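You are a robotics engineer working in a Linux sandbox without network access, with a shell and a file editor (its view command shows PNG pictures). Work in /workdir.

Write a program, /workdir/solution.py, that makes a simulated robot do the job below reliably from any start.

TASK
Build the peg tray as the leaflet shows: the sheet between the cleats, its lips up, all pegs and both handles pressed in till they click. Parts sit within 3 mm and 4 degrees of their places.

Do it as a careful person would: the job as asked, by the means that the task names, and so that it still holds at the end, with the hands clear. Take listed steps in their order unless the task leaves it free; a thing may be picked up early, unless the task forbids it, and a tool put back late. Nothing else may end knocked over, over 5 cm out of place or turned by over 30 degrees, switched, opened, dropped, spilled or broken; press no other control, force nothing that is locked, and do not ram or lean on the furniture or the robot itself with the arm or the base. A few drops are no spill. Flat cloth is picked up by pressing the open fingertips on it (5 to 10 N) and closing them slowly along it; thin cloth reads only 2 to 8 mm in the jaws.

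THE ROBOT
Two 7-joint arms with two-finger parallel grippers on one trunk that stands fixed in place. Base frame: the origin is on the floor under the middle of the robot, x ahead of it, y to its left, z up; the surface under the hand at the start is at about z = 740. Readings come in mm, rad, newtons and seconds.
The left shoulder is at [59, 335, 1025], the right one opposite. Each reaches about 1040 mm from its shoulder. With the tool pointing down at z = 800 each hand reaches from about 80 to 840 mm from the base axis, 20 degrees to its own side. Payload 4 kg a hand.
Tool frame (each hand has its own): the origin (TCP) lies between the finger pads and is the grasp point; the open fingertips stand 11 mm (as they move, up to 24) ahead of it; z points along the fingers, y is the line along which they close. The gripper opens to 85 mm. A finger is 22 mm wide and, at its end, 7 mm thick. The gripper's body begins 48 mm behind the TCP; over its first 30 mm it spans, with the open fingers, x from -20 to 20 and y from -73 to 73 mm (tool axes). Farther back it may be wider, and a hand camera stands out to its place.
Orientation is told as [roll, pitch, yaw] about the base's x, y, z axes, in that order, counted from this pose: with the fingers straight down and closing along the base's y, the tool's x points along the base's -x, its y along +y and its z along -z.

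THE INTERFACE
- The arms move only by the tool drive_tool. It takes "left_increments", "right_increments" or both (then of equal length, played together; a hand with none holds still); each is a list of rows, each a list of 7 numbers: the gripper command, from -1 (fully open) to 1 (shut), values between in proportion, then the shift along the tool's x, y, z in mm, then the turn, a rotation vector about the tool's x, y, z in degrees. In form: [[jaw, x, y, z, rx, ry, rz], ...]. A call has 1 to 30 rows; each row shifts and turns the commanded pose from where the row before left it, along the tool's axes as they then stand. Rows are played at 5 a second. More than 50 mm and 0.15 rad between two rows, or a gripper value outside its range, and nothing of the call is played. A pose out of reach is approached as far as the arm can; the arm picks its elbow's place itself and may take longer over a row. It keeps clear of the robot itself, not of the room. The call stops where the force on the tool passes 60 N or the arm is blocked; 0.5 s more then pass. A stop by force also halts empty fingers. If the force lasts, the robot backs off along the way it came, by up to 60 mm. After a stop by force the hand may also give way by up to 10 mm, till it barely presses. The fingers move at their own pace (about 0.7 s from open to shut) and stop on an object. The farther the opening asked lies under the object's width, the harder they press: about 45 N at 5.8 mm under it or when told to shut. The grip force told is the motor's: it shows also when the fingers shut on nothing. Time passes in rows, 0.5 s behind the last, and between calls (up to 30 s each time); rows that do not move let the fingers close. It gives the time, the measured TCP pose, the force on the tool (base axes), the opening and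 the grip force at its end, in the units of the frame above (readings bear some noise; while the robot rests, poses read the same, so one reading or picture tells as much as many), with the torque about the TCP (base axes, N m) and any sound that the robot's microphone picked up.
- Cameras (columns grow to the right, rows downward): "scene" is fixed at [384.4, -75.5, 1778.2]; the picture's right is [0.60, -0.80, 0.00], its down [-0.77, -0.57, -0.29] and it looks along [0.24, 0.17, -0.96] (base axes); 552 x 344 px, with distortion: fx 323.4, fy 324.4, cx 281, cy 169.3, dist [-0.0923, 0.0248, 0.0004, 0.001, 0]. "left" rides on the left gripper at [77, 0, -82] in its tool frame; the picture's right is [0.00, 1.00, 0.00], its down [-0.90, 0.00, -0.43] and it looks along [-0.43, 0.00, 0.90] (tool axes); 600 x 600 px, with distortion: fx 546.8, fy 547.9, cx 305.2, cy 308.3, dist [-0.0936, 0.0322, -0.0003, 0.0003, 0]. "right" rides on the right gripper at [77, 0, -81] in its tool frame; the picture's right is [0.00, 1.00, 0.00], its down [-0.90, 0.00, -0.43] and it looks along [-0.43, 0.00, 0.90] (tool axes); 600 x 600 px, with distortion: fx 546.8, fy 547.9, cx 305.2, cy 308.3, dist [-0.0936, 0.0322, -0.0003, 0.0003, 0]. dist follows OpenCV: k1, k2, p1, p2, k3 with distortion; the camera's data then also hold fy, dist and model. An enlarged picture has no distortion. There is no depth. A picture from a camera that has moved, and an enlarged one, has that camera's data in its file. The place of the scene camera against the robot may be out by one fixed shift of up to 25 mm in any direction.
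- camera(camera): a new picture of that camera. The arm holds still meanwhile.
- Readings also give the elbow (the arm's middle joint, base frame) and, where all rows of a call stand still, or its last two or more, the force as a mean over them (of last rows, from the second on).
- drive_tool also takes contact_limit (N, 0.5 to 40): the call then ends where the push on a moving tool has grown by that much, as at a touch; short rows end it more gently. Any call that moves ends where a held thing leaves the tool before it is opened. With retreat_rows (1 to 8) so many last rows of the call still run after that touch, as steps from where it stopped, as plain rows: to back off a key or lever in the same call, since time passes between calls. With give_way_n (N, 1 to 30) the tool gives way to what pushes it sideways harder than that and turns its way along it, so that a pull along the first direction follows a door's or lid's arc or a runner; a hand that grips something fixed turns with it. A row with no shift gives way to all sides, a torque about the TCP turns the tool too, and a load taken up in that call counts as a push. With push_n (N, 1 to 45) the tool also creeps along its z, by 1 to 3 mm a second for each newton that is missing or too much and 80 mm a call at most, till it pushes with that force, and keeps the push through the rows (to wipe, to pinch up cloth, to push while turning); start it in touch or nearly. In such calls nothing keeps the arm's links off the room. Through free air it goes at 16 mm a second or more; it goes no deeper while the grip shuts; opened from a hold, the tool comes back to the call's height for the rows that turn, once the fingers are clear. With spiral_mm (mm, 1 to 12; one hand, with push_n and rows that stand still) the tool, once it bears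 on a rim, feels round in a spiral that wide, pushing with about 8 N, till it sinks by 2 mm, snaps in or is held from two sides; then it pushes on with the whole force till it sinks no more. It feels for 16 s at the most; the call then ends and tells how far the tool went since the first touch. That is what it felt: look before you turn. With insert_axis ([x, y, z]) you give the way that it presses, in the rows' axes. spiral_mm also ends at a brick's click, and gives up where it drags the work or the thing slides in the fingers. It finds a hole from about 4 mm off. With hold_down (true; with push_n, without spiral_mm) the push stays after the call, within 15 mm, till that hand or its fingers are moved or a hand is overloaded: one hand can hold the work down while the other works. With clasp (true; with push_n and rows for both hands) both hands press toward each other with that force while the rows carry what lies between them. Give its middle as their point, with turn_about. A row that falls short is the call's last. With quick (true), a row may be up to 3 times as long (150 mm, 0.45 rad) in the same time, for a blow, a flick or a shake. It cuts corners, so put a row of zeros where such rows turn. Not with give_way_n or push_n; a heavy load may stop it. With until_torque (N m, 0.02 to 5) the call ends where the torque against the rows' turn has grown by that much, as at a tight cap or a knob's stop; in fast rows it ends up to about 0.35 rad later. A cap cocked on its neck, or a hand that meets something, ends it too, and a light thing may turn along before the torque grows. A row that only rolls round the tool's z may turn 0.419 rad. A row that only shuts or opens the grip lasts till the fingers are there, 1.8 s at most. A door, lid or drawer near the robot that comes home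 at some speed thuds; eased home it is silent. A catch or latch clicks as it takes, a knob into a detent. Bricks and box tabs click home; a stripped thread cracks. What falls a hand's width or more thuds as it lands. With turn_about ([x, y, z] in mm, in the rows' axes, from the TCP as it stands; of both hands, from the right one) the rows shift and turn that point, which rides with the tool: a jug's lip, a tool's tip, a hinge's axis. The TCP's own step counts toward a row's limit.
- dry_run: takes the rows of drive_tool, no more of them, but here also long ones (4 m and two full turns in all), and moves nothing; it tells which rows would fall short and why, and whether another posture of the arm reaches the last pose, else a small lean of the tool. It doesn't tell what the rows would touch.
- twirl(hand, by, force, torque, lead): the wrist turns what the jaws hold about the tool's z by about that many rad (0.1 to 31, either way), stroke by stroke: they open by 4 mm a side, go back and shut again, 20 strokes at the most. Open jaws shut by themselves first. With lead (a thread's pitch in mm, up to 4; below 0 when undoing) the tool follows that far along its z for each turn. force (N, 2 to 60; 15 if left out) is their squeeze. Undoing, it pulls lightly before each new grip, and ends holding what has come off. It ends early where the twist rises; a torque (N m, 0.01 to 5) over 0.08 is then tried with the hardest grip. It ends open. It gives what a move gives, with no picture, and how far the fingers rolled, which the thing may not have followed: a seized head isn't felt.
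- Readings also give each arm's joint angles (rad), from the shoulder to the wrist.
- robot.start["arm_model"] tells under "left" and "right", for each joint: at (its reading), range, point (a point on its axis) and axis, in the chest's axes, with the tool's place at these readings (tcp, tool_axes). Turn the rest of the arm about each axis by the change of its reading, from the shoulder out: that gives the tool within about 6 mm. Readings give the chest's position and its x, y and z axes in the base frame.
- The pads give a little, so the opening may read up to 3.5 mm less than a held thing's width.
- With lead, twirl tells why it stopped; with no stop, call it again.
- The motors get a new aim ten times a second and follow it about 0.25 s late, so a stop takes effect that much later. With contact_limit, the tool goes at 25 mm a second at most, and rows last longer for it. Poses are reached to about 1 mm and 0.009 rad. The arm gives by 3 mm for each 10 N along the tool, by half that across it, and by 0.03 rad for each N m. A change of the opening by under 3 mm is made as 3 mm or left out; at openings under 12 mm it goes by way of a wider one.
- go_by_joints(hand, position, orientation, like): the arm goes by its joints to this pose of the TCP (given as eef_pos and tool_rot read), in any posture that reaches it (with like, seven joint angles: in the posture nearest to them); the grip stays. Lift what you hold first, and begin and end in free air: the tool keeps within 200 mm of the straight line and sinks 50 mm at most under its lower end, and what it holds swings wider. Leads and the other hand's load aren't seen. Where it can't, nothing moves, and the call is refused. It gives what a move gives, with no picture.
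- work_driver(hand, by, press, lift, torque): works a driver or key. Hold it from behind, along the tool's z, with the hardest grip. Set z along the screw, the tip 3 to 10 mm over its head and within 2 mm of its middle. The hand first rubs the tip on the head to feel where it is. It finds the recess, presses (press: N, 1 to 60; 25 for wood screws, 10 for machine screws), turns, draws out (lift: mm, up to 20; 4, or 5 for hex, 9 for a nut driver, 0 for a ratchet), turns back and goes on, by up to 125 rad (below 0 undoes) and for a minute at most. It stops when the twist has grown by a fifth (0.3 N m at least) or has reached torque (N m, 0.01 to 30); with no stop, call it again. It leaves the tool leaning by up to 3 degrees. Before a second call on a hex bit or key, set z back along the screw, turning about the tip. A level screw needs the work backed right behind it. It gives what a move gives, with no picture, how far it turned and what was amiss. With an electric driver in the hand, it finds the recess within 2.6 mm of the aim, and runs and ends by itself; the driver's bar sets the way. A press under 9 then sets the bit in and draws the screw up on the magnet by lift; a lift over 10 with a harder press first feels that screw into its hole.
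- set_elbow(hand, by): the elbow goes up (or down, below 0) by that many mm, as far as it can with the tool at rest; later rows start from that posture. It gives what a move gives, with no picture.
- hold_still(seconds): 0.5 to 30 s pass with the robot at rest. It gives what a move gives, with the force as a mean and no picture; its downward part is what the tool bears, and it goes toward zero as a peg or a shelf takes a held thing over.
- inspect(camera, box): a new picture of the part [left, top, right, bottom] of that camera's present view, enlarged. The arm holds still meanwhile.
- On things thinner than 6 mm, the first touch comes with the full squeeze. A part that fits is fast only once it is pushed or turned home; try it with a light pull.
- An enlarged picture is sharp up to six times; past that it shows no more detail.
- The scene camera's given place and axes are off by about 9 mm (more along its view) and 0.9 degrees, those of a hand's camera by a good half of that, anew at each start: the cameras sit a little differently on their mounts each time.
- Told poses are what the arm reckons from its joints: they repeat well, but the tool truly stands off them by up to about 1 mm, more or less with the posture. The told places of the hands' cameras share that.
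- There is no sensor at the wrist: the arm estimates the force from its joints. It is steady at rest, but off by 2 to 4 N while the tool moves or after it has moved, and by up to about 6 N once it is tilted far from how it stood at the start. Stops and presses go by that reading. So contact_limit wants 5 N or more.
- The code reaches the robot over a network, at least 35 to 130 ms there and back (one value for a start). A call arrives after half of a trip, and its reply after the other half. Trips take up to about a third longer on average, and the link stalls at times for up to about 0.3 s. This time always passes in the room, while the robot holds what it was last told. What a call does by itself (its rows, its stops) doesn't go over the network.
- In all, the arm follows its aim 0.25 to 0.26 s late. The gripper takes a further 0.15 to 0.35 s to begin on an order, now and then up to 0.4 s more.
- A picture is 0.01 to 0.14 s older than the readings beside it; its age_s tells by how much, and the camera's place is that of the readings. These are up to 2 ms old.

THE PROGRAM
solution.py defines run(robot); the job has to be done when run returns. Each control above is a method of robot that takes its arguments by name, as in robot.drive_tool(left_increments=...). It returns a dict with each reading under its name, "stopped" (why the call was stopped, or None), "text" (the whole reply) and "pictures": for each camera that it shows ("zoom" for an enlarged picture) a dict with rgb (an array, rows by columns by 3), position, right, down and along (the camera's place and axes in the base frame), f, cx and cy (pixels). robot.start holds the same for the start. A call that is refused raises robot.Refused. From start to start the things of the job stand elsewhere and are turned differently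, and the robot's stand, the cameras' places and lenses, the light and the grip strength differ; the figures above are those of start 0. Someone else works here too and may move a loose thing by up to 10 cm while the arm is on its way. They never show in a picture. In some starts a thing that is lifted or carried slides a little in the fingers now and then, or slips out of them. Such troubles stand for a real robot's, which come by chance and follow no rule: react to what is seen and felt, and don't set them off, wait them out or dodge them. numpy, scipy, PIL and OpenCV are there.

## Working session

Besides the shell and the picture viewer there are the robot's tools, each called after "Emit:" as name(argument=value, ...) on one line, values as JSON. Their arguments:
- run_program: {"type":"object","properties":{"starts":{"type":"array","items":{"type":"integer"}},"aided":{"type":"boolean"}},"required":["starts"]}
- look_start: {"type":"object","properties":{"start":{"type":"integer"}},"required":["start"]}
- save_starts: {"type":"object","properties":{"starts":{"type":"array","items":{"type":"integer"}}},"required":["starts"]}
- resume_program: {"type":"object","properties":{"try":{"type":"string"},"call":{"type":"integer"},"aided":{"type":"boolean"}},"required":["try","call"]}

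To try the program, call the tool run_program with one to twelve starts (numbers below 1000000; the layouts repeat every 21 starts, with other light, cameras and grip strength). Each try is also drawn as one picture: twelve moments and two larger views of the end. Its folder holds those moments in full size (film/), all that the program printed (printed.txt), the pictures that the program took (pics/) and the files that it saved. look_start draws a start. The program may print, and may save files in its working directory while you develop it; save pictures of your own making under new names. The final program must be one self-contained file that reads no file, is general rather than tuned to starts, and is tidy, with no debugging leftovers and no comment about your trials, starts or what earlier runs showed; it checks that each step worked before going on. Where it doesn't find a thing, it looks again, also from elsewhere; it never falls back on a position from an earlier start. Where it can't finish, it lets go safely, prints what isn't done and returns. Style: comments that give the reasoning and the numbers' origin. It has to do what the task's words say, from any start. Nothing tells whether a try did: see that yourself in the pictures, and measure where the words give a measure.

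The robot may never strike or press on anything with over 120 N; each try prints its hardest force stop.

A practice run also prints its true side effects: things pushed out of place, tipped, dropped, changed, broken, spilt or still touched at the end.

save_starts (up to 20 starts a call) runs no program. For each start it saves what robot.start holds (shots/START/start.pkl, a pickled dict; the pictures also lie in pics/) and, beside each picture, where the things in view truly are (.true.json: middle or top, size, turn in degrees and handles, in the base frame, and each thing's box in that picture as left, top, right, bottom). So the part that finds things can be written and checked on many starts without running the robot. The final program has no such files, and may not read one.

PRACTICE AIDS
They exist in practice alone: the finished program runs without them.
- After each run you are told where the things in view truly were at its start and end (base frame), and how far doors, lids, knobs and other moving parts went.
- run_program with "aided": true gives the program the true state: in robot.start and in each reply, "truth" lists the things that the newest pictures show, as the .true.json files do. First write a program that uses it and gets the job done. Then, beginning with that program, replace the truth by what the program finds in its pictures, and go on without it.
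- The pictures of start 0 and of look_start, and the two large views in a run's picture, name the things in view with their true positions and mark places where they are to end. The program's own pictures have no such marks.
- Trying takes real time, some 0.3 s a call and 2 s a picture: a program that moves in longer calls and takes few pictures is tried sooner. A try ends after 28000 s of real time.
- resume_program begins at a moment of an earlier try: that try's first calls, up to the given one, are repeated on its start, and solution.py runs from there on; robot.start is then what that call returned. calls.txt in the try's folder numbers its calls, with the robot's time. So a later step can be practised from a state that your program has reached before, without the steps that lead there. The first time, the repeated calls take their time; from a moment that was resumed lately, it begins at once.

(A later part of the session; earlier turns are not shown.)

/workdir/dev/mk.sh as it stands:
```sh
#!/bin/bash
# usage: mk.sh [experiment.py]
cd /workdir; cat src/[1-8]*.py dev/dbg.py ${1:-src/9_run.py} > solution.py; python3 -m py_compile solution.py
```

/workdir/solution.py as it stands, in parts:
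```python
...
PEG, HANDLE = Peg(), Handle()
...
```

```bash
cd /workdir; cat src/4_arm.py src/5_cell.py
```

```text
# ---------------------------------------------------------------- arms

def attitude(yaw, lean):
    """Tool axes: pointing down, turned by yaw, then tipped by the level rotation vector lean."""
    return turn([lean[0], lean[1], 0]) @ turn(yaw * UP) @ POINTING_DOWN


def yaw_and_lean(axes):
    about = np.cross(-UP, axes[:, 2])
    lean = unit(about) * np.arctan2(np.linalg.norm(about), -axes[2, 2])
    return yaw_of(axes @ POINTING_DOWN), lean[:2]


def leaning(heading, angle):
    """The lean that points the fingers that way."""
    return angle * np.array([np.sin(heading), -np.cos(heading)])


def backed(tool, by):
    """The tool, drawn back along its fingers."""
    return nudged(tool, -by * np.eye(6)[2])


class Arm:
    """One arm with its hand and camera. Rows are relative, so it keeps track of its aim."""

    def __init__(self, cell, name):
        self.cell, self.robot, self.name = cell, cell.robot, name
        self.shoulder = SHOULDER[name]
        self.side = 1 if name == "left" else -1
        self.aim, self.aim_checks = self.tool, 9
        self.jaw = 1 - 2 * min(self.opening, 85) / 85
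        self.mount = inverse(self.tool) @ told_frame(self.robot.start["pictures"][name])
        self.mount_error = np.zeros(6)
        self.lens = View(self.robot.start["pictures"][name])
        self.holding = False
        # A posture with the elbow up, as at the start, and each wrist joint mid-range.
        self.at_ease = [*self.reading("joint angles")[:4], 0.0, 0.7, 0.0]

    def reading(self, key):
        return self.cell.reply[f"{self.name}_{key}"]

    @property
    def tool(self):
        axes = Rotation.from_euler("xyz", self.reading("tool_rot")).as_matrix() @ POINTING_DOWN
        return pose(self.reading("eef_pos"), axes)

    @property
    def opening(self):
        return self.reading("opening")

    @property
    def force(self):
        return np.array(self.reading("contact_force"), float)

    def look(self, point=None, span=None):
        """The camera's whole view, or the part of it that is span mm wide about a point, enlarged."""
        if point is None:
            reply = self.robot.camera(camera=self.name)
        else:
            self.lens.frame = nudged(self.tool @ self.mount, self.mount_error)
            last = self.lens.size - 1
            half = min(span / 2 * self.lens.scale(point), last.min() / 2)
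            middle = np.clip(self.lens.pixel(point), half, last - half)
            reply = self.robot.inspect(camera=self.name, box=[int(v) for v in (*(middle - half), *(middle + half))])
        self.cell.listen(reply)
        return View(reply["pictures"][self.name if point is None else "zoom"], self.mount_error,
                    [(arm.tool, arm.opening) for arm in self.cell.arms])

    def bearing(self, point):
        return np.arctan2(point[..., 1] - self.shoulder[1], point[..., 0] - self.shoulder[0])

    @staticmethod
    def wrist(tool):
        return tool[..., :3, 3] - WRIST_BACK * tool[..., :3, 2]

    def stretch(self, tool):
        return np.linalg.norm(self.wrist(tool) - self.shoulder, axis=-1)

    def twist(self, tool):
        """The hand's turn from the middle of the last joint's range, where the camera is on
        the side away from the shoulder. The joint ends at 175 degrees either way, and the
        elbow's place adds up to some 20."""
        return wrap(yaw_of(tool[..., :3, :3] @ POINTING_DOWN) - self.bearing(self.wrist(tool)) + np.pi)

    def strain(self, tools, most_lean=62 * DEG):
        """How awkward these poses are, with room to lift from them; infinite out of reach.
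        Mainly it is the lean, and more so where the jaws lean or the camera is on the low side."""
        tools = shifted(tools, 30 * UP)
        stretch, twist = self.stretch(tools), abs(self.twist(tools))
        lean = np.arccos(np.clip(-tools[..., 2, 2], -1, 1))
        # The wrist bends by 117 degrees at most, from the forearm as it lies with the elbow up.
        line, bearing = self.wrist(tools) - self.shoulder, self.bearing(self.wrist(tools))
        pitch = np.arcsin(line[..., 2] / stretch) - np.arccos(np.clip(
            (FOREARM ** 2 + stretch ** 2 - UPPER_ARM ** 2) / (2 * FOREARM * stretch), -1, 1))
        forearm = np.stack([np.cos(pitch) * np.cos(bearing), np.cos(pitch) * np.sin(bearing), np.sin(pitch)], -1)
        bend = np.arccos(np.clip((forearm * tools[..., :3, 2]).sum(-1), -1, 1))
        cost = (lean + 0.4 * abs(tools[..., 2, 1]) + 0.5 * np.maximum(-tools[..., 2, 0], 0) + 0.1 * twist
                + 0.004 * np.maximum(stretch - 685, 0) + 0.5 * np.maximum(0.4 - bend, 0))
        return np.where((ARM_FOLD < stretch) & (stretch < ARM_REACH) & (twist < 150 * DEG)
                        & (lean < most_lean) & (bend < 108 * DEG), cost, np.inf)

    def reaches(self, *tools):
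        return np.isfinite(self.strain(np.array(tools))).all()

    def outward(self, point, lean, twist=0.0):
        """Tool axes with the fingers leaning away from the shoulder, toward that point."""
        bearing = self.bearing(point)
        return attitude(bearing + np.pi + twist, leaning(bearing, lean))

    def viewpoint(self, point, distance, lean=CAMERA_LEAN, twist=0.0):
        """A tool pose with that point in the picture's middle, leaning otherwise where it has to."""
        for more in sorted(steps(-39, 39, 3), key=abs):
            axes = self.outward(point, lean + more, twist)
            eye = point - distance * (axes @ self.mount[:3, 2])
            tool = pose(eye - axes @ self.mount[:3, 3], axes)
            if ARM_FOLD + 10 < self.stretch(tool) < ARM_REACH - 15:
                break
        return tool

    def leg(self, start, goal, twist, grip):
        """The way between two poses as a function of 0 to 1. The hand turns the way round that
        keeps the last joint (now at twist) in its range, and draws in where it would overreach.
        With a grip, the held part goes straight and stays level."""
        held = pose(axes=POINTING_DOWN) if grip is None else grip
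        a, b = start @ held, goal @ held
        (yaw, lean), (end_yaw, end_lean) = (yaw_and_lean(f[:3, :3] @ POINTING_DOWN) for f in (a, b))
        needed = self.bearing(self.wrist(goal)) - self.bearing(self.wrist(start)) + self.twist(goal) - twist
        by = wrap(end_yaw - yaw)
        if abs(by) > 10 * DEG:
            by = needed + wrap(by - needed)
        limit = max(ARM_REACH, self.stretch(start), self.stretch(goal)) + 3

        def at(s):
            axes = attitude(yaw + s * by, lean + s * (end_lean - lean)) @ POINTING_DOWN
            tool = pose(a[:3, 3] + s * (b - a)[:3, 3], axes) @ inverse(held)
            inward = unit((self.shoulder - self.wrist(tool)) * [1, 1, 0])
            return shifted(tool, max(self.stretch(tool) - limit, 0) * inward)
        return at

    def path(self, goals, step, grip=None):
        """Poses a row apart from the aim through the goals, eased at each leg's ends."""
        joint = -self.side * self.reading("joint angles")[6]
        start, poses = self.aim, []
        twist = joint + wrap(self.twist(start) - joint)
        for goal in goals:
            at, shares = self.leg(start, goal, twist, grip), np.linspace(0, 1, 21)
            gaps = np.array([gap(at(a), at(b)) for a, b in zip(shares, shares[1:])])
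            # A row takes 50 mm and 0.15 rad at most; slow moves turn slowly too.
            rows = np.r_[0, np.cumsum((gaps / [step, min(0.135, 0.004 * step)]).max(1) + 1e-9)]
            count = int(np.ceil(rows[-1] + 1.0))
            pace = np.minimum(1, 0.5 * np.minimum(np.arange(count) + 1, count - np.arange(count)))
            poses += [at(s) for s in np.interp(np.cumsum(pace) / pace.sum() * rows[-1], rows, shares)]
            start, twist = goal, self.twist(goal)
        return poses

    def rows(self, poses):
        rows = []
        for a, b in zip([self.aim] + poses, poses):
            move = inverse(a) @ b
            spin = Rotation.from_matrix(move[:3, :3]).as_rotvec(degrees=True)
            rows.append([float(v) for v in (self.jaw, *move[:3, 3], *spin)])
        return rows

    def could(self, *goals):
        """Whether its joints would take it through these poses."""
        poses = self.path(goals, 45)
        try:
            rows = self.rows(poses[::-1][::1 + len(poses) // 30][::-1])
            return "short" not in self.robot.dry_run(**{f"{self.name}_increments": rows})["text"]
        except self.robot.Refused:
            return False

    def drive(self, poses, **options):
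        """Plays the poses, 30 to a call; False where the arm was stopped on the way."""
        for first in range(0, len(poses), 30):
            some = poses[first:first + 30]
            reply = self.cell.note(self.robot.drive_tool(**{f"{self.name}_increments": self.rows(some)}, **options))
            short = "out of reach" in reply["text"]
            if reply["stopped"] or short or "push_n" in options:
                self.aim, self.aim_checks = self.tool, 1
                if short:
                    show(self, "SHORT")
                    raise Setback(f"the {self.name} arm can't reach there")
                return not reply["stopped"]
            self.aim = some[-1]
        return True

    def go(self, *goals, step=45.0, grip=None):
        """Moves through free air and comes to rest."""
        poses = self.path(goals, step, grip)
        if not self.drive(poses + poses[-1:]):
            show(self, "STOPPED")
            raise Setback(f"the {self.name} arm was stopped: {self.cell.reply['stopped']}")
        # After a stop the aim is known only from one reading. The arm comes to rest about
        # 0.5 mm to any side of its aim, so the mean of the next readings tells it better.
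        if gap(self.aim, self.tool)[0] > 3:
            self.aim, self.aim_checks = self.tool, 1
        elif self.aim_checks < 6:
            self.aim_checks += 1
            off = inverse(self.aim) @ self.tool
            self.aim = nudged(self.aim, np.r_[off[:3, 3], Rotation.from_matrix(off[:3, :3]).as_rotvec()]
                              / self.aim_checks)

    def settle(self, goal, step=12.0, grip=None):
        """Goes to the goal, then leads the aim by what the arm has stopped short."""
        self.go(goal, step=step, grip=grip)
        for _ in range(3):
            distance, angle = gap(self.tool, goal)
            if distance < 0.45 and angle < 0.2 * DEG:
                break
            self.drive([goal @ inverse(self.tool) @ self.aim] * 2)

    def feel(self, goal, limit=8.0, step=3.0):
        """Moves slowly toward the goal; True where it touched something first."""
        return not self.drive(self.path([goal], step), contact_limit=limit)

    def set_jaws(self, opening):
        self.jaw = 1 - 2 * opening / 85
        self.holding = False
        self.drive([self.aim])

    def grasp(self, width, tolerance=1.2):
        """Shuts the jaws on a thing of that width."""
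        self.set_jaws(0)
        if abs(self.opening - width) > tolerance:
            raise Setback(f"the jaws shut to {self.opening:.1f} mm instead of {width:.1f}")
        self.holding = True

    def release(self, clearance=JAW_ROOM):
        self.set_jaws(min(self.opening + 2 * clearance, 85))

    def relax(self):
        """Takes the aim back to where the tool is, which ends a push."""
        self.drive(self.path([self.tool], 5))

    def above(self, tool, z):
        """That pose, raised to z at least, and drawn in where it would then overreach."""
        tool = shifted(tool, max(z - tool[2, 3], 0) * UP)
        inward = unit((self.shoulder - self.wrist(tool)) * [1, 1, 0])
        return shifted(tool, max(self.stretch(tool) - ARM_REACH - 8, 0) * inward)

    def rise(self, z=CLEAR_Z):
        if self.aim[2, 3] < z - 1:
            self.go(self.above(self.aim, z), step=25)

    def travel(self, goal, opening=None):
        """Goes to the goal over all that is on the table; the jaws change up there."""
        self.rise()
        if opening is not None and abs(self.opening - opening) > 3:
            self.set_jaws(opening)
        self.go(*([self.above(goal, CLEAR_Z)] if goal[2, 3] < CLEAR_Z - 1 else []), goal)

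    def swing(self, goal):
        """Goes there by the joints, which ends in an easy posture whatever it began in; False if it can't."""
        self.rise()
        angles = Rotation.from_matrix(goal[:3, :3] @ POINTING_DOWN).as_euler("xyz")
        try:
            reply = self.robot.go_by_joints(hand=self.name, position=goal[:3, 3].tolist(),
                                            orientation=angles.tolist(), like=self.at_ease)
        except self.robot.Refused as why:
            dbg("REFUSED", str(why)[:200])
            return False
        self.cell.note(reply)
        self.aim, self.aim_checks = self.tool, 1
        return gap(self.tool, goal)[0] < 10

    def park(self):
        """Out to its own side, clear of the other arm and of the work."""
        bearing = self.side * 30 * DEG
        point = np.r_[self.shoulder[:2] + 560 * np.array([np.cos(bearing), np.sin(bearing)]), TABLE_Z + 270]
        goal = pose(point, self.outward(point, 10 * DEG))
        if gap(self.aim, goal)[0] > 10 and not self.swing(goal):
            self.travel(goal)

    def views_of(self, point, span, elevation, marks=None):
        """Yields enlarged views of a point, each from another side. The other hand should hide
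        few of the marks. The fingers fill the picture's foot, so the point may be set high in it."""
        other = self.cell.other(self)
        looking_ahead = pose(axes=[[0, 0, 1], [-1, 0, 0], [0, -1, 0]])
        eyes = chained(pose(point), turned(2, self.bearing(point) + steps(-100, 100, 10)), turned(1, elevation),
                       pose(grid((-310, -380, -450), [0])))
        aims = chained(turned(1, steps(0, 11, 11)), looking_ahead, turned(2, steps(-150, 180, 30)))
        tools = chained(eyes, aims) @ inverse(self.mount)
        headings = np.repeat(yaw_of(eyes), len(aims))
        costs = [np.linalg.norm(eye - point) / 500
                 + (0 if marks is None else 4 * hidden(eye, marks, other.tool, other.opening).mean()) for eye in eyes[:, :3, 3]]
        costs = np.repeat(costs, len(aims)) + self.strain(tools, 80 * DEG)
        # Each hand is some 50 mm thick about its axis and its camera.
        hand = np.r_[np.linspace(FINGERTIP * UP, -WRIST_BACK * UP, 6), self.mount[None, :3, 3]]
        apart = np.linalg.norm(apply(tools, hand)[:, :, None] - apply(other.tool, hand), axis=-1).min((1, 2))
        costs[(apart < 140) | (tools[:, 2, 3] < CLEAR_Z) | ~self.cell.terrain.clears(shifted(tools, -40 * UP), 76)] = np.inf
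        aside = np.full(len(tools), 70 * DEG)
        for _ in range(10):
            best = np.argmin(np.where(aside > 35 * DEG, costs - 1.5 * aside, np.inf))
            if aside[best] < 35 * DEG or np.isinf(costs[best]):
                return
            if self.swing(tools[best]):
                aside = np.minimum(aside, abs(wrap(headings - headings[best])))
                dbg("   view", self.name, "heading %.0f" % (headings[best] / DEG), self.tool, self.reading("joint angles"), self.cell.reply["time_s"])
                yield self.look(point, span)
            costs[np.linalg.norm(self.wrist(tools) - self.wrist(tools[best]), axis=-1) < 70] = np.inf
# ---------------------------------------------------------------- the job

def nearest_turn(frame, like):
    """The frame, or the same turned by half a turn, whichever is more like the other."""
    return frame if frame[:3, 0] @ like[:3, 0] >= 0 else frame @ upright(0, 0, 0, np.pi)


class Cell:
    def __init__(self, robot):
        self.robot, self.reply = robot, robot.start
        self.arms = self.left, self.right = Arm(self, "left"), Arm(self, "right")
        self.board = self.sheet_place = self.stands_place = None
        self.latched = False
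        self.terrain = Terrain()
        self.stock = {PEG: [], HANDLE: []}      # poses of the parts that are still in their stands
        self.mounted = []                       # kinds and places on the board of those that have clicked

    def note(self, reply):
        self.reply = reply
        self.listen(reply)
        for arm in self.arms:
            if arm.holding and arm.opening < 1:
                arm.holding = False
                raise Setback("it slipped out of the jaws")
        return reply

    def listen(self, reply):
        """A push fit snaps as it goes home, and pops as it comes out again."""
        heard = " ".join(line for line in reply["text"].splitlines() if "heard" in line)
        self.latched = (self.latched or "snap" in heard) and "pop" not in heard

    def other(self, arm):
        return self.right if arm is self.left else self.left

    def places(self, arm, first=None):
        """Where to look for a thing: where it is expected, then all over the arm's part of the table."""
        around = grid((690, 600, 820), arm.side * np.array([180, 500, -100, 700]), TABLE_Z)
        if first is None:
            return list(around)
        return [first] + sorted(around, key=lambda p: np.linalg.norm(p - first))

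    def find_plate(self, arm, plate, z, expected):
        """Seeks the board or the sheet; gives its pose and a view of it from straight above."""
        self.other(arm).park()
        for point in self.places(arm, expected):
            for _ in range(3):
                arm.travel(arm.viewpoint(point, 440), opening=85)
                view = arm.look()
                found = plate.search(view, z)
                if found is None:
                    break
                if np.linalg.norm(found[:2, 3] - point[:2]) < 40:
                    measured = plate.measure(view, found, 7, *((LOOSE, 4) if plate is SHEET else ()))[0]
                    # Once it is built, no hole of the board is left to be seen.
                    if measured is not None or plate is BOARD:
                        return (found if measured is None else measured), view
                    break
                point = found[:3, 3]
        raise Setback("the board isn't to be seen" if plate is BOARD else "the sheet isn't to be seen")

    def keep_board(self, frame):
        """The board keeps the sense that it was first given, so its holes keep their numbers."""
        self.board = frame if self.board is None else nearest_turn(frame, self.board)
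        return self.board

    def find_board(self, arm):
        frame, view = self.find_plate(arm, BOARD, BOARD_Z, None if self.board is None else self.board[:3, 3])
        # The sheet may lie a little askew, so only the handles' holes tell the board's place for sure.
        ends = BOARD_ENDS.measure(view, frame, 3)[0]
        self.keep_board(frame if ends is None else ends)
        return view

    def parts(self):
        """Kinds and poses of all parts that are where they belong."""
        return ([(kind, frame) for kind, frames in self.stock.items() for frame in frames]
                + [(kind, self.board @ place) for kind, place in self.mounted])

    def survey(self, arm, point):
        """A view from straight above, which also brings the terrain up to date."""
        self.other(arm).park()
        arm.travel(arm.viewpoint(np.r_[point[:2], TABLE_Z], 420), opening=85)
        view = arm.look()
        self.terrain.learn(view)
        self.terrain.draw(self.board, self.parts())
        return view

    def steady(self):
        """After a setback the aims are taken anew from the readings."""
        for arm in self.arms:
            arm.aim, arm.aim_checks = arm.tool, 1

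    def let_go(self):
        """Sets down what is still held, opens the jaws and lifts both hands clear."""
        self.steady()
        for arm in self.arms:
            if arm.holding:
                arm.feel(shifted(arm.aim, (TABLE_Z - arm.aim[2, 3]) * UP), 6)
            if arm.jaw == 1:
                arm.release()
                arm.go(backed(arm.aim, 40), step=15)
            arm.rise()

    def calibrate(self, arm):
        """Finds how the hand camera really sits (some 5 mm and half a degree off) from
        views of the bare board's holes with the hand turned and leaned in different ways."""
        view = self.find_board(arm)
        views, start = [view], self.board
        for distance, lean, twist in ((360, 20, -80), (340, 42, 0), (360, 20, 80), (230, 25, 0)):
            arm.travel(arm.viewpoint(start[:3, 3], distance, lean * DEG, twist * DEG))
            views.append(arm.look())
        sightings = [BOARD.measure(view, start, 15)[1] for view in views]
        if sum(len(seen) >= 4 for seen in sightings) < 4:
            raise Setback("too few of the board's holes were seen")
        # Spreads from the task: the mount's error, and that of each told pose; holes are found to 0.2 px.
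        mount, told = np.repeat([4.0, 0.4 * DEG], 3), np.repeat([0.5, 0.08 * DEG], 3)

        def misses(x):
            board, out = nudged(start, x[6:12] * FLAT), []
            for view, seen, slip in zip(views, sightings, x[12:].reshape(-1, 6)):
                view.frame = nudged(view.told, x[:6] * mount + slip * told)
                out += [(view.pixel(apply(board, BOARD.holes[i])) - px) / 0.2 for i, px in seen.items()]
            return np.r_[np.concatenate(out), x]

        fit = least_squares(misses, np.zeros(12 + 6 * len(views)), method="lm")
        if abs(fit.x[12:]).max() > 4.5:
            raise Setback("the views of the board don't agree")
        arm.mount_error = fit.x[:6] * mount
        self.keep_board(nudged(start, fit.x[6:12] * FLAT))
        dbg("calibrated", arm.name, arm.mount_error[:3], arm.mount_error[3:] / DEG, "slip", abs(fit.x[12:]).max(), "rms", fit.fun[:-len(fit.x)].std() * 0.2, [len(s) for s in sightings], self.board)
```

```bash
cd /workdir; cat src/6_sheet.py
```

```text
# ---------------------------------------------------------------- the sheet

def lip_grip(side, flip, lean):
    """The tool in the sheet's frame, gripping the middle of a lip as low as it can: the
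    sheet's weight pries at the jaws, and the lip's 18 mm are all the lever that they have."""
    axes = turn([0, lean, 0]) @ turn(flip * UP) @ POINTING_DOWN
    tip = np.array([0, side * LIP_Y, SHEET_THICK + 0.5 + 11 * abs(np.sin(lean))])
    return pose(tip - FINGERTIP * axes[:, 2], axes)


def plan_sheet(cell, sheet):
    """The arm, its place on the sheet, and the sheet's half turn on the board: the grip
    that leans and turns least and hides least from the other hand's camera."""
    plans = []
    for arm, side, flip, half, lean in itertools.product(
            (cell.left, cell.right), (-1, 1), (0, np.pi), (0, np.pi), steps(-30, 30, 5)):
        hold = lip_grip(side, flip, lean)
        pick, place = sheet @ hold, cell.board @ upright(0, 0, 0, half) @ hold
        if arm.reaches(shifted(pick, 50 * UP), shifted(place, 50 * UP)):
            to_eye = unit(cell.other(arm).shoulder - cell.board[:3, 3])
            in_sight = to_eye @ ((place - cell.board)[:3, 3] / LIP_Y + place[:3, 0])
            cost = abs(lean) + 0.1 * abs(arm.twist(pick) - arm.twist(place)) + 0.15 * in_sight
            plans.append((cost, arm, hold, half))
    if not plans:
        raise Setback("the sheet is out of reach")
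    return min(plans, key=lambda plan: plan[0])[1:]


def measure_sheet(view, guess, reach, least=4):
    """The pose of the sheet's underside from its holes, which are seen on its top; or None."""
    top = SHEET.measure(view, nudged(guess, [0, 0, SHEET_THICK, 0, 0, 0]), reach, LOOSE, least)[0]
    if top is not None and reach > 3:
        top = SHEET.measure(view, top, 2, LOOSE, least)[0]
    return None if top is None else nudged(top, [0, 0, -SHEET_THICK, 0, 0, 0])


def find_sheet(cell, expected):
    """The sheet's pose, and the view that shows it."""
    top, view = cell.find_plate(cell.left, SHEET, TABLE_Z + 10, expected)
    sheet = nudged(top, [0, 0, -SHEET_THICK, 0, 0, 0])
    if sheet[2, 3] < TABLE_Z + 3:
        flat = SHEET.measure(view, upright(*top[:2, 3], TABLE_Z + SHEET_THICK, yaw_of(top)))[0]
        sheet = sheet if flat is None else shifted(flat, -SHEET_THICK * UP)
    return sheet, view


def is_laid(view, sheet, board):
    """Between the cleats the sheet has 1 mm of play; on one, its middle is 2 mm too high."""
    board = BOARD_ENDS.measure(view, board, 6, NEARLY_FLAT, 3)[0]
    if board is None or sheet is None:
        return False
    off = inverse(board) @ nearest_turn(sheet, board)
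    corners = grid((-1, 1), (-1, 1)) * [*SHEET_HALF, 0]
    dbg("is_laid", off, abs(apply(off, corners) - corners)[:, :2].max())
    return abs(apply(off, corners) - corners)[:, :2].max() < 1.9 and off[2, 3] < 1.3


def take_sheet(arm, sheet, hold):
    """Grips the lip; gives the sheet's pose in the tool."""
    pick = sheet @ hold
    arm.travel(shifted(pick, 60 * UP), opening=25)
    if not SHEET.sightings(arm.look(), nudged(sheet, [0, 0, SHEET_THICK, 0, 0, 0]), 3):
        raise Setback("the sheet isn't where it was")
    arm.settle(shifted(pick, 24 * UP))
    if not arm.feel(shifted(arm.aim, -20 * UP), 6):
        arm.feel(shifted(arm.aim, -12 * UP), 6, 1.5)
    show(arm, "felt"); dbg("depth", (arm.tool - pick)[:3, 3])
    if arm.tool[2, 3] > pick[2, 3] + 5:
        raise Setback("the fingers came down on the lip")
    arm.drive([shifted(arm.tool, UP)] * 2)
    arm.grasp(SHEET_THICK)
    return inverse(arm.tool) @ sheet


def lift_sheet(arm):
    """Lifts till the far edge is 20 mm over the cleats. A weak grip lets it hang by up to
    25 degrees, which the jaws tell: 17 mm of droop for each mm that they are pried open."""
    low, shut, height = arm.aim, arm.opening, 0
    while height < (wanted := min(45 + 17 * (arm.opening - shut), 140)):
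        height = wanted + 10
        arm.go(shifted(low, height * UP), step=10)
    show(arm, "lifted %.0f %.1f" % (height, arm.reading("grasp_force")))
    return TABLE_Z + height


def lower_sheet(arm, eye, grip, board, half):
    """Steers the sheet over the cleats by the other hand's pictures, and sets it down.
    The droop is left alone: the far edge lands first, and the sheet levels as the lip follows."""
    lip = pose(apply(inverse(grip), FINGERTIP * UP))
    arm.go(board @ upright(0, 0, 12, half) @ inverse(grip), step=10, grip=grip)
    for _ in range(6):
        view = eye.look()
        followed = BOARD_ENDS.measure(view, board, 4)[0]
        if followed is not None and gap(followed, board)[0] > 0.8:
            board = followed
        goal, seen = board @ upright(0, 0, 0, half), measure_sheet(view, arm.tool @ grip, 12, 3)
        if seen is None:
            dbg("UNSEEN")
            break
        droop = Rotation.from_matrix((inverse(goal) @ seen)[:3, :3]).as_rotvec()[0]
        level = seen @ lip @ pose(axes=turn([-droop, 0, 0])) @ inverse(lip)
        off = inverse(goal) @ level
        dbg("sheet in board", off, "droop", droop / DEG, "slid", inverse(arm.tool @ grip) @ level, "board", None if followed is None else inverse(board) @ followed)
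        if off[2, 3] < 10 and abs(off[:2, 3]).max() < 0.45 and abs(yaw_of(off)) < 0.2 * DEG:
            break
        grip = inverse(arm.tool) @ level
        arm.go(shifted(goal, 7 * UP) @ inverse(level) @ arm.aim, step=8, grip=grip)
    arm.feel(shifted(arm.aim, -16 * UP), 6, 1.5)
    arm.release(8)
    arm.go(shifted(arm.aim, 60 * UP), step=15)


def lay_sheet(cell):
    sheet, view = find_sheet(cell, cell.sheet_place)
    if is_laid(view, sheet, cell.board):
        return
    arm, hold, half = plan_sheet(cell, sheet)
    eye = cell.other(arm)
    dbg("sheet", sheet, "plan", arm.name, hold, half)

    def watch(plate):
        """From farther back than it stands out, the eye leaves the other arm room."""
        eye.travel(eye.viewpoint(cell.board[:3, 3], 450, 65 * DEG), opening=85)
        view = eye.look()
        board = plate.measure(view, cell.board, 6, NEARLY_FLAT, 3)[0]
        if board is None:
            raise Setback("the board isn't where it was")
        return board

    nearly_there = gap(nearest_turn(sheet, cell.board), cell.board)[0] < 15
    board = watch(BOARD_ENDS) if nearly_there else None
    grip = take_sheet(arm, sheet, hold)
    z = lift_sheet(arm)
    if not nearly_there:
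        # It is turned near the table's front edge, where its corners clear the leaflet.
        x, y = np.clip(cell.board[0, 3] - 80, 580, 640), cell.board[1, 3] + arm.side * 340
        yaws = yaw_of(sheet), yaw_of(cell.board) + half
        cell.sheet_place = np.array([x, y, TABLE_Z])
        arm.go(*(upright(x, y, z, yaw) @ inverse(grip) for yaw in yaws), step=20, grip=grip)
        board = watch(BOARD)
        arm.go(upright(*board[:2, 3], z, yaw_of(board) + half) @ inverse(grip), step=20, grip=grip)
    cell.sheet_place = board[:3, 3]
    lower_sheet(arm, eye, grip, board, half)
    view = cell.find_board(cell.left)
    if not is_laid(view, measure_sheet(view, cell.board, 6), cell.board):
        raise Setback("the sheet doesn't lie between the cleats")
```

```bash
cd /workdir; head -c 29000 src/7_parts.py
```

```text
# ---------------------------------------------------------------- finding pegs and handles

LEVEL = np.eye(3)
ON_TOP = np.array([9, 9, 0, 0, 0, 0.2])     # the spread of a part that stands in its stand


def pegs_in(view):
    fits = [PEG.fit([view], upright(*spot[:2, 3], PEG_STAND_Z), LEVEL, ON_TOP, 4, True)
            for score, spot in spots(view, PEG_STAND_Z + HEAD_SIDE) if score > 0.7]
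    return [frame for frame, share in fits if share > 0.6]


def handles_in(view):
    """Bars are also found on the leaflet and along the sheet's lips, but only
    the handles stand side by side, 70 mm apart."""
    for a, b in itertools.combinations([bar for _, bar in bars(view, HANDLE_STAND_Z + BAR_Z)], 2):
        off = inverse(a) @ nearest_turn(b, a)
        if abs(off[0, 3]) < 14 and abs(abs(off[1, 3]) - 70) < 6 and abs(yaw_of(off)) < 7 * DEG:
            return [HANDLE.fit([view], shifted(f, -BAR_Z * UP), LEVEL, ON_TOP, 8, True)[0] for f in (a, b)]
    return []


def take_stock(cell):
    """Finds the parts in their stands. Those nearest to the board are used first."""
    cell.terrain.learn(cell.find_board(cell.left))
    for point in cell.places(cell.right, cell.board[:3, 3] + [0, -300, 0]):
        view = cell.survey(cell.right, point)
        for kind, finder in ((PEG, pegs_in), (HANDLE, handles_in)):
            found = [f for f in finder(view) if not cell.terrain.under(apply(cell.board, BOARD_CORNERS))[cell.terrain.cells(f[:3, 3])]]
            if len(found) > len(cell.stock[kind]):
                cell.stock[kind] = sorted(found, key=lambda f: np.linalg.norm((f - cell.board)[:3, 3]))
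        if len(cell.stock[PEG]) >= 6 and cell.stock[HANDLE]:
            break
    else:
        raise Setback("not all parts are to be seen")
    dbg("found", *[f for _, f in cell.parts()])
    # A stand with its lugs reaches up to 40 mm beyond its parts.
    for kind, frames in cell.stock.items():
        cell.terrain.stands |= cell.terrain.under(apply(np.array(frames), kind.points).reshape(-1, 3), 36)
    cell.stands_place = np.mean([frame[:3, 3] for _, frame in cell.parts()], 0)


def is_known(cell, point, within):
    """Whether a part that is where it belongs comes that near to the point, as seen from above."""
    return any(np.linalg.norm(apply(frame, np.linspace(*kind.holes.holes[[0, -1]], 20))[:, :2] - point[:2], axis=1).min() < within
               for kind, frame in cell.parts())


def study(cell, kind, hint):
    """The pose of a part that lies anyhow about that pose of its middle, and the fit's share."""
    point = hint[:3, 3]
    arm = min(cell.arms, key=lambda arm: np.linalg.norm(point - arm.shoulder))
    cell.other(arm).park()
    arm.travel(arm.viewpoint(point, 300), opening=85)
    views = [arm.look(point, kind.span), *itertools.islice(arm.views_of(point, kind.span, 45 * DEG), 2)]
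    for spread in (kind.astray, 0.4 * kind.astray):
        frame, share = kind.search(views, hint @ kind.attitudes @ pose(-kind.middle), hint[:3, :3], spread)
        hint = kind.pivot(frame, hint[:3, :3])
    # It rests on what is under it, and that height is known better than the pictures tell it.
    points = apply(frame, kind.points)
    gaps = points[:, 2] - cell.terrain.height[cell.terrain.cells(points)]
    gaps = gaps[abs(gaps) < 2.5]
    dbg("studied", kind.name, frame, "tilt", tilt_of(frame) / DEG, "share", share, "gap", gaps.min() if len(gaps) else None); stray_truth(cell, kind, frame, views)
    return shifted(frame, -gaps.min() * UP) if len(gaps) else frame, share


def find_stray(cell, kind):
    """Seeks a part that is neither in its stand nor on its seat, all over the table."""
    cell.left.park()
    cell.right.park()
    cell.note(cell.robot.hold_still(seconds=10))     # a peg rolls for that long
    views = [cell.survey(cell.right, cell.stands_place + [0, y, 0]) for y in (30, -200)]
    views += [cell.survey(cell.left, cell.board[:3, 3] + [x, y, 0]) for x, y in ((0, 330), (-80, 0))]
    views.append(cell.find_board(cell.left))
    terrain, hints = cell.terrain, []
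    terrain.draw(cell.board, cell.parts())
    for view in views:
        for score, hint in kind.candidates(view, BOARD_Z + kind.seen_at):
            # Each is moved along the line of sight down to where there is room for it.
            ground = minimum_filter(terrain.height, 7)[terrain.cells(hint[:3, 3])]
            hint[:3, 3] = view.at_height(view.pixel(hint[:3, 3]), min(ground, PEG_STAND_Z) + kind.seen_at)
            if not terrain.barred[terrain.cells(hint[:3, 3])] and not is_known(cell, hint[:3, 3], 18):
                hints.append((score, hint))
    fits, tried = [(None, 0.0)], []
    dbg("hints", *[x for h in sorted(hints, key=lambda h: -h[0])[:8] for x in h])
    for _, hint in sorted(hints, key=lambda h: -h[0]):
        if len(tried) < 6 and fits[-1][1] < kind.sure and all(gap(hint, other)[0] > 18 for other in tried):
            tried.append(hint)
            frame, share = study(cell, kind, hint)
            fits.append((frame, 0.0 if is_known(cell, apply(frame, kind.middle), 10) else share))
    frame, share = max(fits, key=lambda fit: fit[1])
    if share < kind.sure - 0.15:
        raise Setback("it isn't to be seen")
    return frame


# ---------------------------------------------------------------- planning

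def rate(cell, kind, frame):
    """For each arm and hold: the strain of holding the part there, and which of its like poses has it."""
    frames = frame @ kind.twins
    tools = frames[:, None] @ kind.holds
    costs, downward = np.full((2, *tools.shape[:2]), np.inf), tools[..., 2, 2] < -0.4
    costs[:, downward] = [arm.strain(tools[downward]) for arm in cell.arms]
    for width in np.unique(kind.widths):
        some = np.isfinite(costs).any(0) & (kind.widths == width)
        costs[:, some] += np.where(cell.terrain.clears(tools[some], width), 0, np.inf)
    return costs.min(1), frames, costs.argmin(1)


def way(arm, kind, hold, start, goal):
    """The tool's poses for carrying a part over all else. A peg that falls rolls far,
    so it isn't carried along the table's front edge."""
    z = CLEAR_Z - 55 + max(np.linalg.norm(apply(inverse(hold), kind.points), axis=1).max(), 55)
    ends = [arm.above(tool, z) for tool in (start, goal)]
    inland = shifted(ends[0], [max(INLAND_X - start[0, 3], 0), 0, 0])
    inland = shifted(inland, (ends[1] - inland)[:3, 3] * [0, 0.3, 0])
    return [ends[0], *([arm.above(inland, z)] if start[0, 3] < INLAND_X else []), ends[1]]


def plan(cell, kind, part, seat, astray):
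    """The next move toward the seat: the arm, the hold's number, the part's pose and its goal, and
    whether that is the seat. A part that lies badly is first laid down better, twice if need be."""
    stops = [seat]
    if astray:
        for near in (cell.board[1, 3] + 330, cell.stands_place[1] - 160):
            spot = cell.terrain.free_spot([INLAND_X, near])
            stops += list(kind.lying_on(pose(spot) @ kind.rests, TABLE_Z))
    taken, parts, part_twin = rate(cell, kind, part)
    put, goals, goal_twin = (np.array(column) for column in zip(*(rate(cell, kind, stop) for stop in stops)))
    put += kind.costs
    put[0, :, ~kind.true] = np.inf
    rest = np.r_[0, np.full(len(stops) - 1, np.inf)]     # the cost from each stop on to the seat
    for _ in range(2):
        onward = (put + rest[:, None, None]).min(0)
        rest[1:] = 1.5 + (put[1:] - kind.costs + onward).min((1, 2))
    costs = taken + put + rest[:, None, None]
    for _ in range(20):
        stop, side, k = np.unravel_index(costs.argmin(), costs.shape)
        if np.isinf(costs.min()):
            break
        arm, hold = cell.arms[side], kind.holds[k]
        start, goal = parts[part_twin[side, k]], goals[stop, goal_twin[stop, side, k]]
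        up, *over = way(arm, kind, hold, start @ hold, goal @ hold)
        if arm.could(arm.above(backed(start @ hold, 40), CLEAR_Z), backed(start @ hold, 40), start @ hold, up, *over, goal @ hold):
            dbg("plan", arm.name, "stop", stop, "cost", costs.min(), "true", kind.true[k], "hold", hold, "pick", start @ hold, "put", goal @ hold, "goal tilt", tilt_of(goal) / DEG)
            return arm, k, start, goal, stop == 0
        dbg("NOT-COULD", arm.name, start @ hold, goal @ hold)
        alike = (kind.holds[:, :3, :3] * hold[:3, :3]).sum((1, 2)) > 1 + 2 * np.cos(13 * DEG)
        costs[slice(1) if stop == 0 else slice(1, None), side, alike] = np.inf
    raise Setback("it can't be reached")


# ---------------------------------------------------------------- handling

def pick(arm, kind, part, k, sunk):
    """Takes the part in that hold; gives its pose in the tool."""
    middle = apply(part, kind.middle)
    arm.travel(arm.viewpoint(middle, 250), opening=85)
    part, share = kind.fit([arm.look(middle, kind.span)], part, LEVEL, ON_TOP * [1, 1, 1, 1, 1, kind is HANDLE], 4 if sunk else 2, sunk)
    dbg("refit", part, share)
    if share < 0.35:
        raise Setback("it isn't where it was")
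    tool = part @ kind.holds[k]
    arm.travel(backed(tool, 40), opening=kind.widths[k] + 2 * JAW_ROOM)
    arm.settle(backed(tool, 18))
    if arm.feel(backed(arm.aim, -18), 7):
        show(arm, "TOUCHED")
        arm.drive([backed(arm.tool, 1)] * 2)
    if gap(arm.tool, tool)[0] > 3.5:
        raise Setback("the fingers came down on something")
    arm.drive([arm.aim] * 2)
    grip = inverse(arm.tool) @ part
    grip[1, 3] = inverse(kind.holds[k])[1, 3]       # the jaws centre it
    arm.grasp(kind.widths[k], 2 if kind.true[k] else 8)
    return grip


def carry(arm, kind, grip, goal):
    arm.go(shifted(arm.aim, 18 * UP), step=6)
    arm.go(*way(arm, kind, inverse(grip), arm.aim, goal @ inverse(grip)), step=30)


def leave(arm):
    arm.release()
    arm.go(backed(arm.aim, 40), step=15)


def set_down(arm, kind, grip, goal):
    """Lays the part down there, till it is felt to touch."""
    carry(arm, kind, grip, goal)
    arm.go(shifted(goal @ inverse(grip), 22 * UP), step=15)
    arm.feel(shifted(arm.aim, -28 * UP), 6, 2)
    arm.relax()
    leave(arm)


def watch(arm, kind, grip, seat):
    """The part may have slid in the jaws, so the other hand looks at it and at its holes from
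    two sides. Gives grip and seat as seen; what the two arms differ by is the same in both."""
    eye, held, views = arm.cell.other(arm), arm.tool @ grip, []
    rims = (kind.holes.holes[:, None] + 7 * circle(12)).reshape(-1, 3)
    pins = np.concatenate(kind.pins)
    marks = np.r_[apply(seat, rims), apply(held, np.r_[pins[::len(pins) // 16], kind.points[::len(kind.points) // 40]])]
    for view in eye.views_of(apply(seat, (kind.pin_long + kind.top / 2) * UP), kind.span, 33 * DEG, marks):
        seen = kind.holes.measure(view, seat, 8, least=len(kind.holes.holes))[0]
        if seen is None:
            dbg("NOHOLE")
            continue
        if views:
            view.frame = seat @ inverse(seen) @ view.frame
        else:
            seat = seen
        views.append(view)
        if len(views) == 2:
            break
    if not views:
        raise Setback("the holes aren't where they were")
    for spread in (kind.slide, 2.5 * kind.slide):
        found, share = kind.search(views, [held], held[:3, :3], spread)
        dbg("watched", len(views), "share", share, "in seat", inverse(seat) @ found, "slid", inverse(held) @ found, "SLID" if gap(found, held)[0] > 4 or gap(found, held)[1] > 3 * DEG else ""); watch_truth(arm, kind, found, seat, views)
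        if share > 0.45:
            return inverse(arm.tool) @ found, seat
    dbg("UNSEEN")
    return grip, seat


def press(arm, height, limit, rest, place):
    """Lowers the aim in steps of some 4 N till a click, that force, or a slide in the jaws.
    Under load the arm swerves, which would cock a handle and drag the board; so each step
    also leads the tool back over its place and yields to what pushes it sideways."""
    cell = arm.cell
    for _ in range(24):
        force = arm.force - rest
        if cell.latched or force[2] > limit or height() < -2.5:
            break
        aside = 0.6 * (place - arm.tool[:3, 3]) + 0.2 * force * (force[2] > 3)
        arm.drive([shifted(arm.aim, aside * [1, 1, 0] - 3 * UP)] * 3)
        LOG.append("%.1f/%.0f,%.0f,%.0f%s" % (height(), *arm.force, "*" * cell.latched))


def aligned(arm, kind, grip, seat, height):
    """The tool pose that has the pins' ends that high over their holes, and the part as upright
    as the arm's reach allows; what is left of its tilt, the holes take out."""
    ends = pose(-kind.pin_long * UP)
    goal = shifted(seat, height * UP)
    tilt = Rotation.from_matrix((inverse(goal) @ arm.tool @ grip)[:3, :3]).as_rotvec() * [1, 1, 0]
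    for share in (0, 0.25, 0.5, 0.75, 1):
        tool = goal @ pose(axes=turn(share * tilt)) @ inverse(grip @ ends)
        if arm.stretch(tool) < ARM_REACH + 12:
            break
    return tool


def insert(arm, kind, grip, seat, limit, grope):
    """Pushes the held part into its seat; True where its pins went in by more than their bevel."""
    def height():
        return (arm.tool @ grip)[2, 3] - seat[2, 3]

    above = aligned(arm, kind, grip, seat, 3)
    arm.settle(above)
    LOG.clear(); held_truth(arm, grip)
    rest, place = arm.force, above[:3, 3]
    press(arm, height, 8, rest, place)
    if grope and height() > kind.pin_long - 3:
        arm.drive([arm.aim] * 2, push_n=10, spiral_mm=3, insert_axis=(-UP @ arm.tool[:3, :3]).tolist())
        show(arm, "SPIRAL")
        place = arm.tool[:3, 3]
    inside = height() < kind.pin_long - 3
    if inside:
        pinch = apply(inverse(grip), FINGERTIP * UP)
        press(arm, height, limit, rest, place + apply(seat, pinch) - apply(above @ grip, pinch))
    dbg("pressed", arm.cell.latched, " ".join(LOG), "at", inverse(seat) @ arm.tool @ grip)
    arm.relax()
    return inside


def seat_part(arm, kind, grip, seat, askew):
    """Puts the held part in its holes and presses it. Without a click it is drawn out and looked
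    at again; when it goes in for the second time, it is left there for the fingertips."""
    cell, entries = arm.cell, 0
    # Held by one leg, a handle can't be pressed straight.
    firm = abs(apply(inverse(grip), FINGERTIP * UP)[0]) < LEG_X / 2
    carry(arm, kind, grip, seat)
    for attempt in range(5):
        arm.go(aligned(arm, kind, grip, seat, 14), step=15)
        believed, (grip, seat) = grip, watch(arm, kind, grip, seat)
        if attempt < 2 and gap(grip, believed)[1] > 5 * DEG:
            continue
        entries += insert(arm, kind, grip, shifted(seat, -0.7 * askew), 24 if firm else 9, attempt > 0)
        if cell.latched or entries > firm or arm.feel(shifted(arm.aim, 14 * UP), 10):
            leave(arm)
            return
    raise Setback("it didn't find its holes")


def tamp(cell, kind, seat):
    """Presses a part home with the shut fingertips. Their lowest edge lies level,
    and across a handle's bar, so that the push is straight down."""
    top, plans = apply(seat, kind.top * UP), []
    for arm, lean, aside, twist in itertools.product(cell.arms, steps(10, 50, 4), steps(-45, 45, 15), (-1, 1)):
        heading = arm.bearing(top) + aside
        axes = attitude(heading + twist * np.pi / 2, leaning(heading, lean))
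        tool = pose(top - axes @ [0, -7 * np.sign(axes[2, 1]), FINGERTIP], axes)
        if arm.reaches(tool) and (kind is PEG or abs(axes[:, 0] @ seat[:3, 0]) < np.cos(30 * DEG)):
            plans.append((lean + 0.1 * abs(aside), arm, tool))
    if not plans:
        raise Setback("it can't be reached")
    _, arm, tool = min(plans, key=lambda plan: plan[0])

    def height():
        return arm.tool[2, 3] - tool[2, 3]

    cell.other(arm).park()
    arm.travel(shifted(tool, 40 * UP), opening=0)
    arm.settle(shifted(tool, 16 * UP))
    LOG.clear()
    rest = arm.force
    press(arm, height, 38, rest, tool[:3, 3])
    # A part that was home already can't click again, but it bears the whole push down there.
    cell.latched |= abs(height()) < (1.8 if kind is PEG else 0.5) and (arm.force - rest)[2] > 38
    dbg("TAMPED", arm.name, tool, cell.latched, " ".join(LOG))
    arm.relax()
    arm.go(shifted(arm.aim, 30 * UP), step=15)


class Errand:
    """One part on its way to its place on the board, with what is known of it between tries."""

    def __init__(self, cell, kind, place):
        self.cell, self.kind, self.place = cell, kind, place
        self.astray = self.tamped = cell.latched = False

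    def sight_seat(self):
        """The seat, and how far the sheet's hole is off the board's there."""
        view = self.cell.find_board(self.cell.left)
        self.cell.terrain.draw(self.cell.board, self.cell.parts())
        seat = self.cell.board @ self.place
        hole = PEG.holes.measure(view, seat, least=1)[0] if self.kind is PEG else None
        return seat, np.zeros(3) if hole is None else (hole - seat)[:3, 3]

    def press_home(self):
        self.tamped = True
        tamp(self.cell, self.kind, self.sight_seat()[0])

    def advance(self):
        """Gets the part a step on; True once it has clicked."""
        cell, kind = self.cell, self.kind
        if cell.latched:
            return True
        part = find_stray(cell, kind) if self.astray else cell.stock[kind].pop(0)
        sunk, self.astray = not self.astray, True
        seat, askew = self.sight_seat()
        off = inverse(seat) @ part
        if np.linalg.norm(off[:2, 3]) < 4 and tilt_of(off) < 12 * DEG and not self.tamped:
            self.press_home()
            return cell.latched
        for arm in cell.arms:
            arm.park()
        arm, k, part, goal, last = plan(cell, kind, part, seat, not sunk)
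        grip = pick(arm, kind, part, k, sunk)
        self.tamped = False
        try:
            if last:
                seat_part(arm, kind, grip, shifted(goal, askew), askew)
            else:
                set_down(arm, kind, grip, goal)
        except Setback:
            if arm.holding and not cell.latched:
                cell.steady()
                set_down(arm, kind, grip, part)
            raise
        cell.other(arm).park()
        if last and not cell.latched:
            self.press_home()
        return cell.latched
```

```bash
cd /workdir; tail -c +29001 src/7_parts.py; cat src/9_run.py
```

```text
# ---------------------------------------------------------------- the whole job

def persist(cell, name, tries, step):
    """Does a step, and begins it again after a setback or while it gives False; False where it can't be done."""
    for _ in range(tries):
        try:
            if step() is not False:
                return True
        except (Setback, cell.robot.Refused) as why:
            print(f"{name}: {why}")
            dbg("SETBACK", name, why, cell.robot.n); cell.robot.camera(camera="scene")
            for _ in range(3):
                with contextlib.suppress(Setback, cell.robot.Refused):
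                    cell.let_go()
                    break
    print(f"not done: {name}")
    return False


def prepare(cell):
    if not all(persist(cell, f"{arm.name} camera", 3, lambda: cell.calibrate(arm)) for arm in cell.arms[::-1]):
        return False
    import pickle; c=cell; pickle.dump((c.board,c.left.mount,c.right.mount,c.left.mount_error,c.right.mount_error),open('state.pkl','wb'))
    cell.sheet_place = cell.board[:3, 3] + [20, 350, 0]
    return persist(cell, "sheet", 7, lambda: lay_sheet(cell))


def mount_parts(cell):
    dbg("CALL", cell.robot.n)
    if not persist(cell, "finding the parts", 2, lambda: take_stock(cell)):
        return False
    far = 1 if (cell.board[:3, 3] - SHOULDER["right"]) @ cell.board[:3, 0] > 0 else -1
    places = [(PEG, pose(hole + SHEET_THICK * UP)) for hole in PEG_HOLES]
    places += [(HANDLE, upright(end * HANDLE_HOLES[-1, 0], 0, 0, np.pi / 2)) for end in (far, -far)]
    for number, (kind, place) in enumerate(places, 1):
        dbg("PART", number, cell.robot.n, cell.reply["time_s"])
        if persist(cell, f"part {number} of 8, a {kind.name}", 10, Errand(cell, kind, place).advance):
            cell.mounted.append((kind, place))
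    return len(cell.mounted) == len(places)


def run(robot):
    robot = Spy(robot)
    cell = Cell(robot)
    done = prepare(cell) and mount_parts(cell)
    for arm in cell.arms:
        persist(cell, f"parking the {arm.name} arm", 2, arm.park)
    print("The tray is built." if done else "The tray isn't finished.")
    dbg("DONE", done, cell.reply["time_s"])
```

```bash
cd /workdir; dev/mk.sh; time python3 -c "
import solution as s
print(len(s.PEG.points), len(s.HANDLE.points), len(s.PEG.holds), len(s.HANDLE.holds))"
```

```text
224 4736 1728 21052
real	0m1.045s
user	0m0.967s
sys	0m0.259s
```

Emit:
run_program(starts=[4], aided=true)

```text
start 4: the program ran to its end; ended at 783 s after 418 calls; force stops 0; side effects: none; picture: runs/027_start4/film.png
truly, at the start (base frame, mm): tray board middle [669.0, 129.0, 750.0], turned -99.0 degrees; facing sheet middle [792.0, 478.0, 749.0], turned -1.0 degrees; locating peg middle [555.0, -102.0, 761.0], turned -90.0 degrees; locating peg middle [555.0, -150.0, 761.0], turned -90.0 degrees; locating peg middle [555.0, -198.0, 761.0], turned -90.0 degrees; locating peg middle [605.0, -102.0, 761.0], turned -90.0 degrees; locating peg middle [605.0, -150.0, 761.0], turned -90.0 degrees; locating peg middle [605.0, -198.0, 761.0], turned -90.0 degrees; carrying handle middle [740.0, -115.0, 775.0], turned -90.0 degrees; carrying handle middle [740.0, -185.0, 775.0], turned -90.0 degrees
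truly, at the end (base frame, mm): tray board middle [670.0, 128.0, 750.0], turned -99.0 degrees; facing sheet middle [670.0, 127.0, 765.0], turned 81.0 degrees; locating peg middle [605.0, 37.0, 762.0], turned -84.0 degrees; locating peg middle [622.0, 136.0, 762.0], turned -61.0 degrees; locating peg middle [638.0, 234.0, 761.0], turned -49.0 degrees; locating peg middle [702.0, 21.0, 761.0], turned -80.0 degrees; locating peg middle [718.0, 120.0, 762.0], turned -68.0 degrees; locating peg middle [734.0, 219.0, 761.0], turned -59.0 degrees; carrying handle middle [695.0, 283.0, 775.0], turned -99.0 degrees; carrying handle middle [644.0, -27.0, 775.0], turned -99.0 degrees
The tray is built.
```

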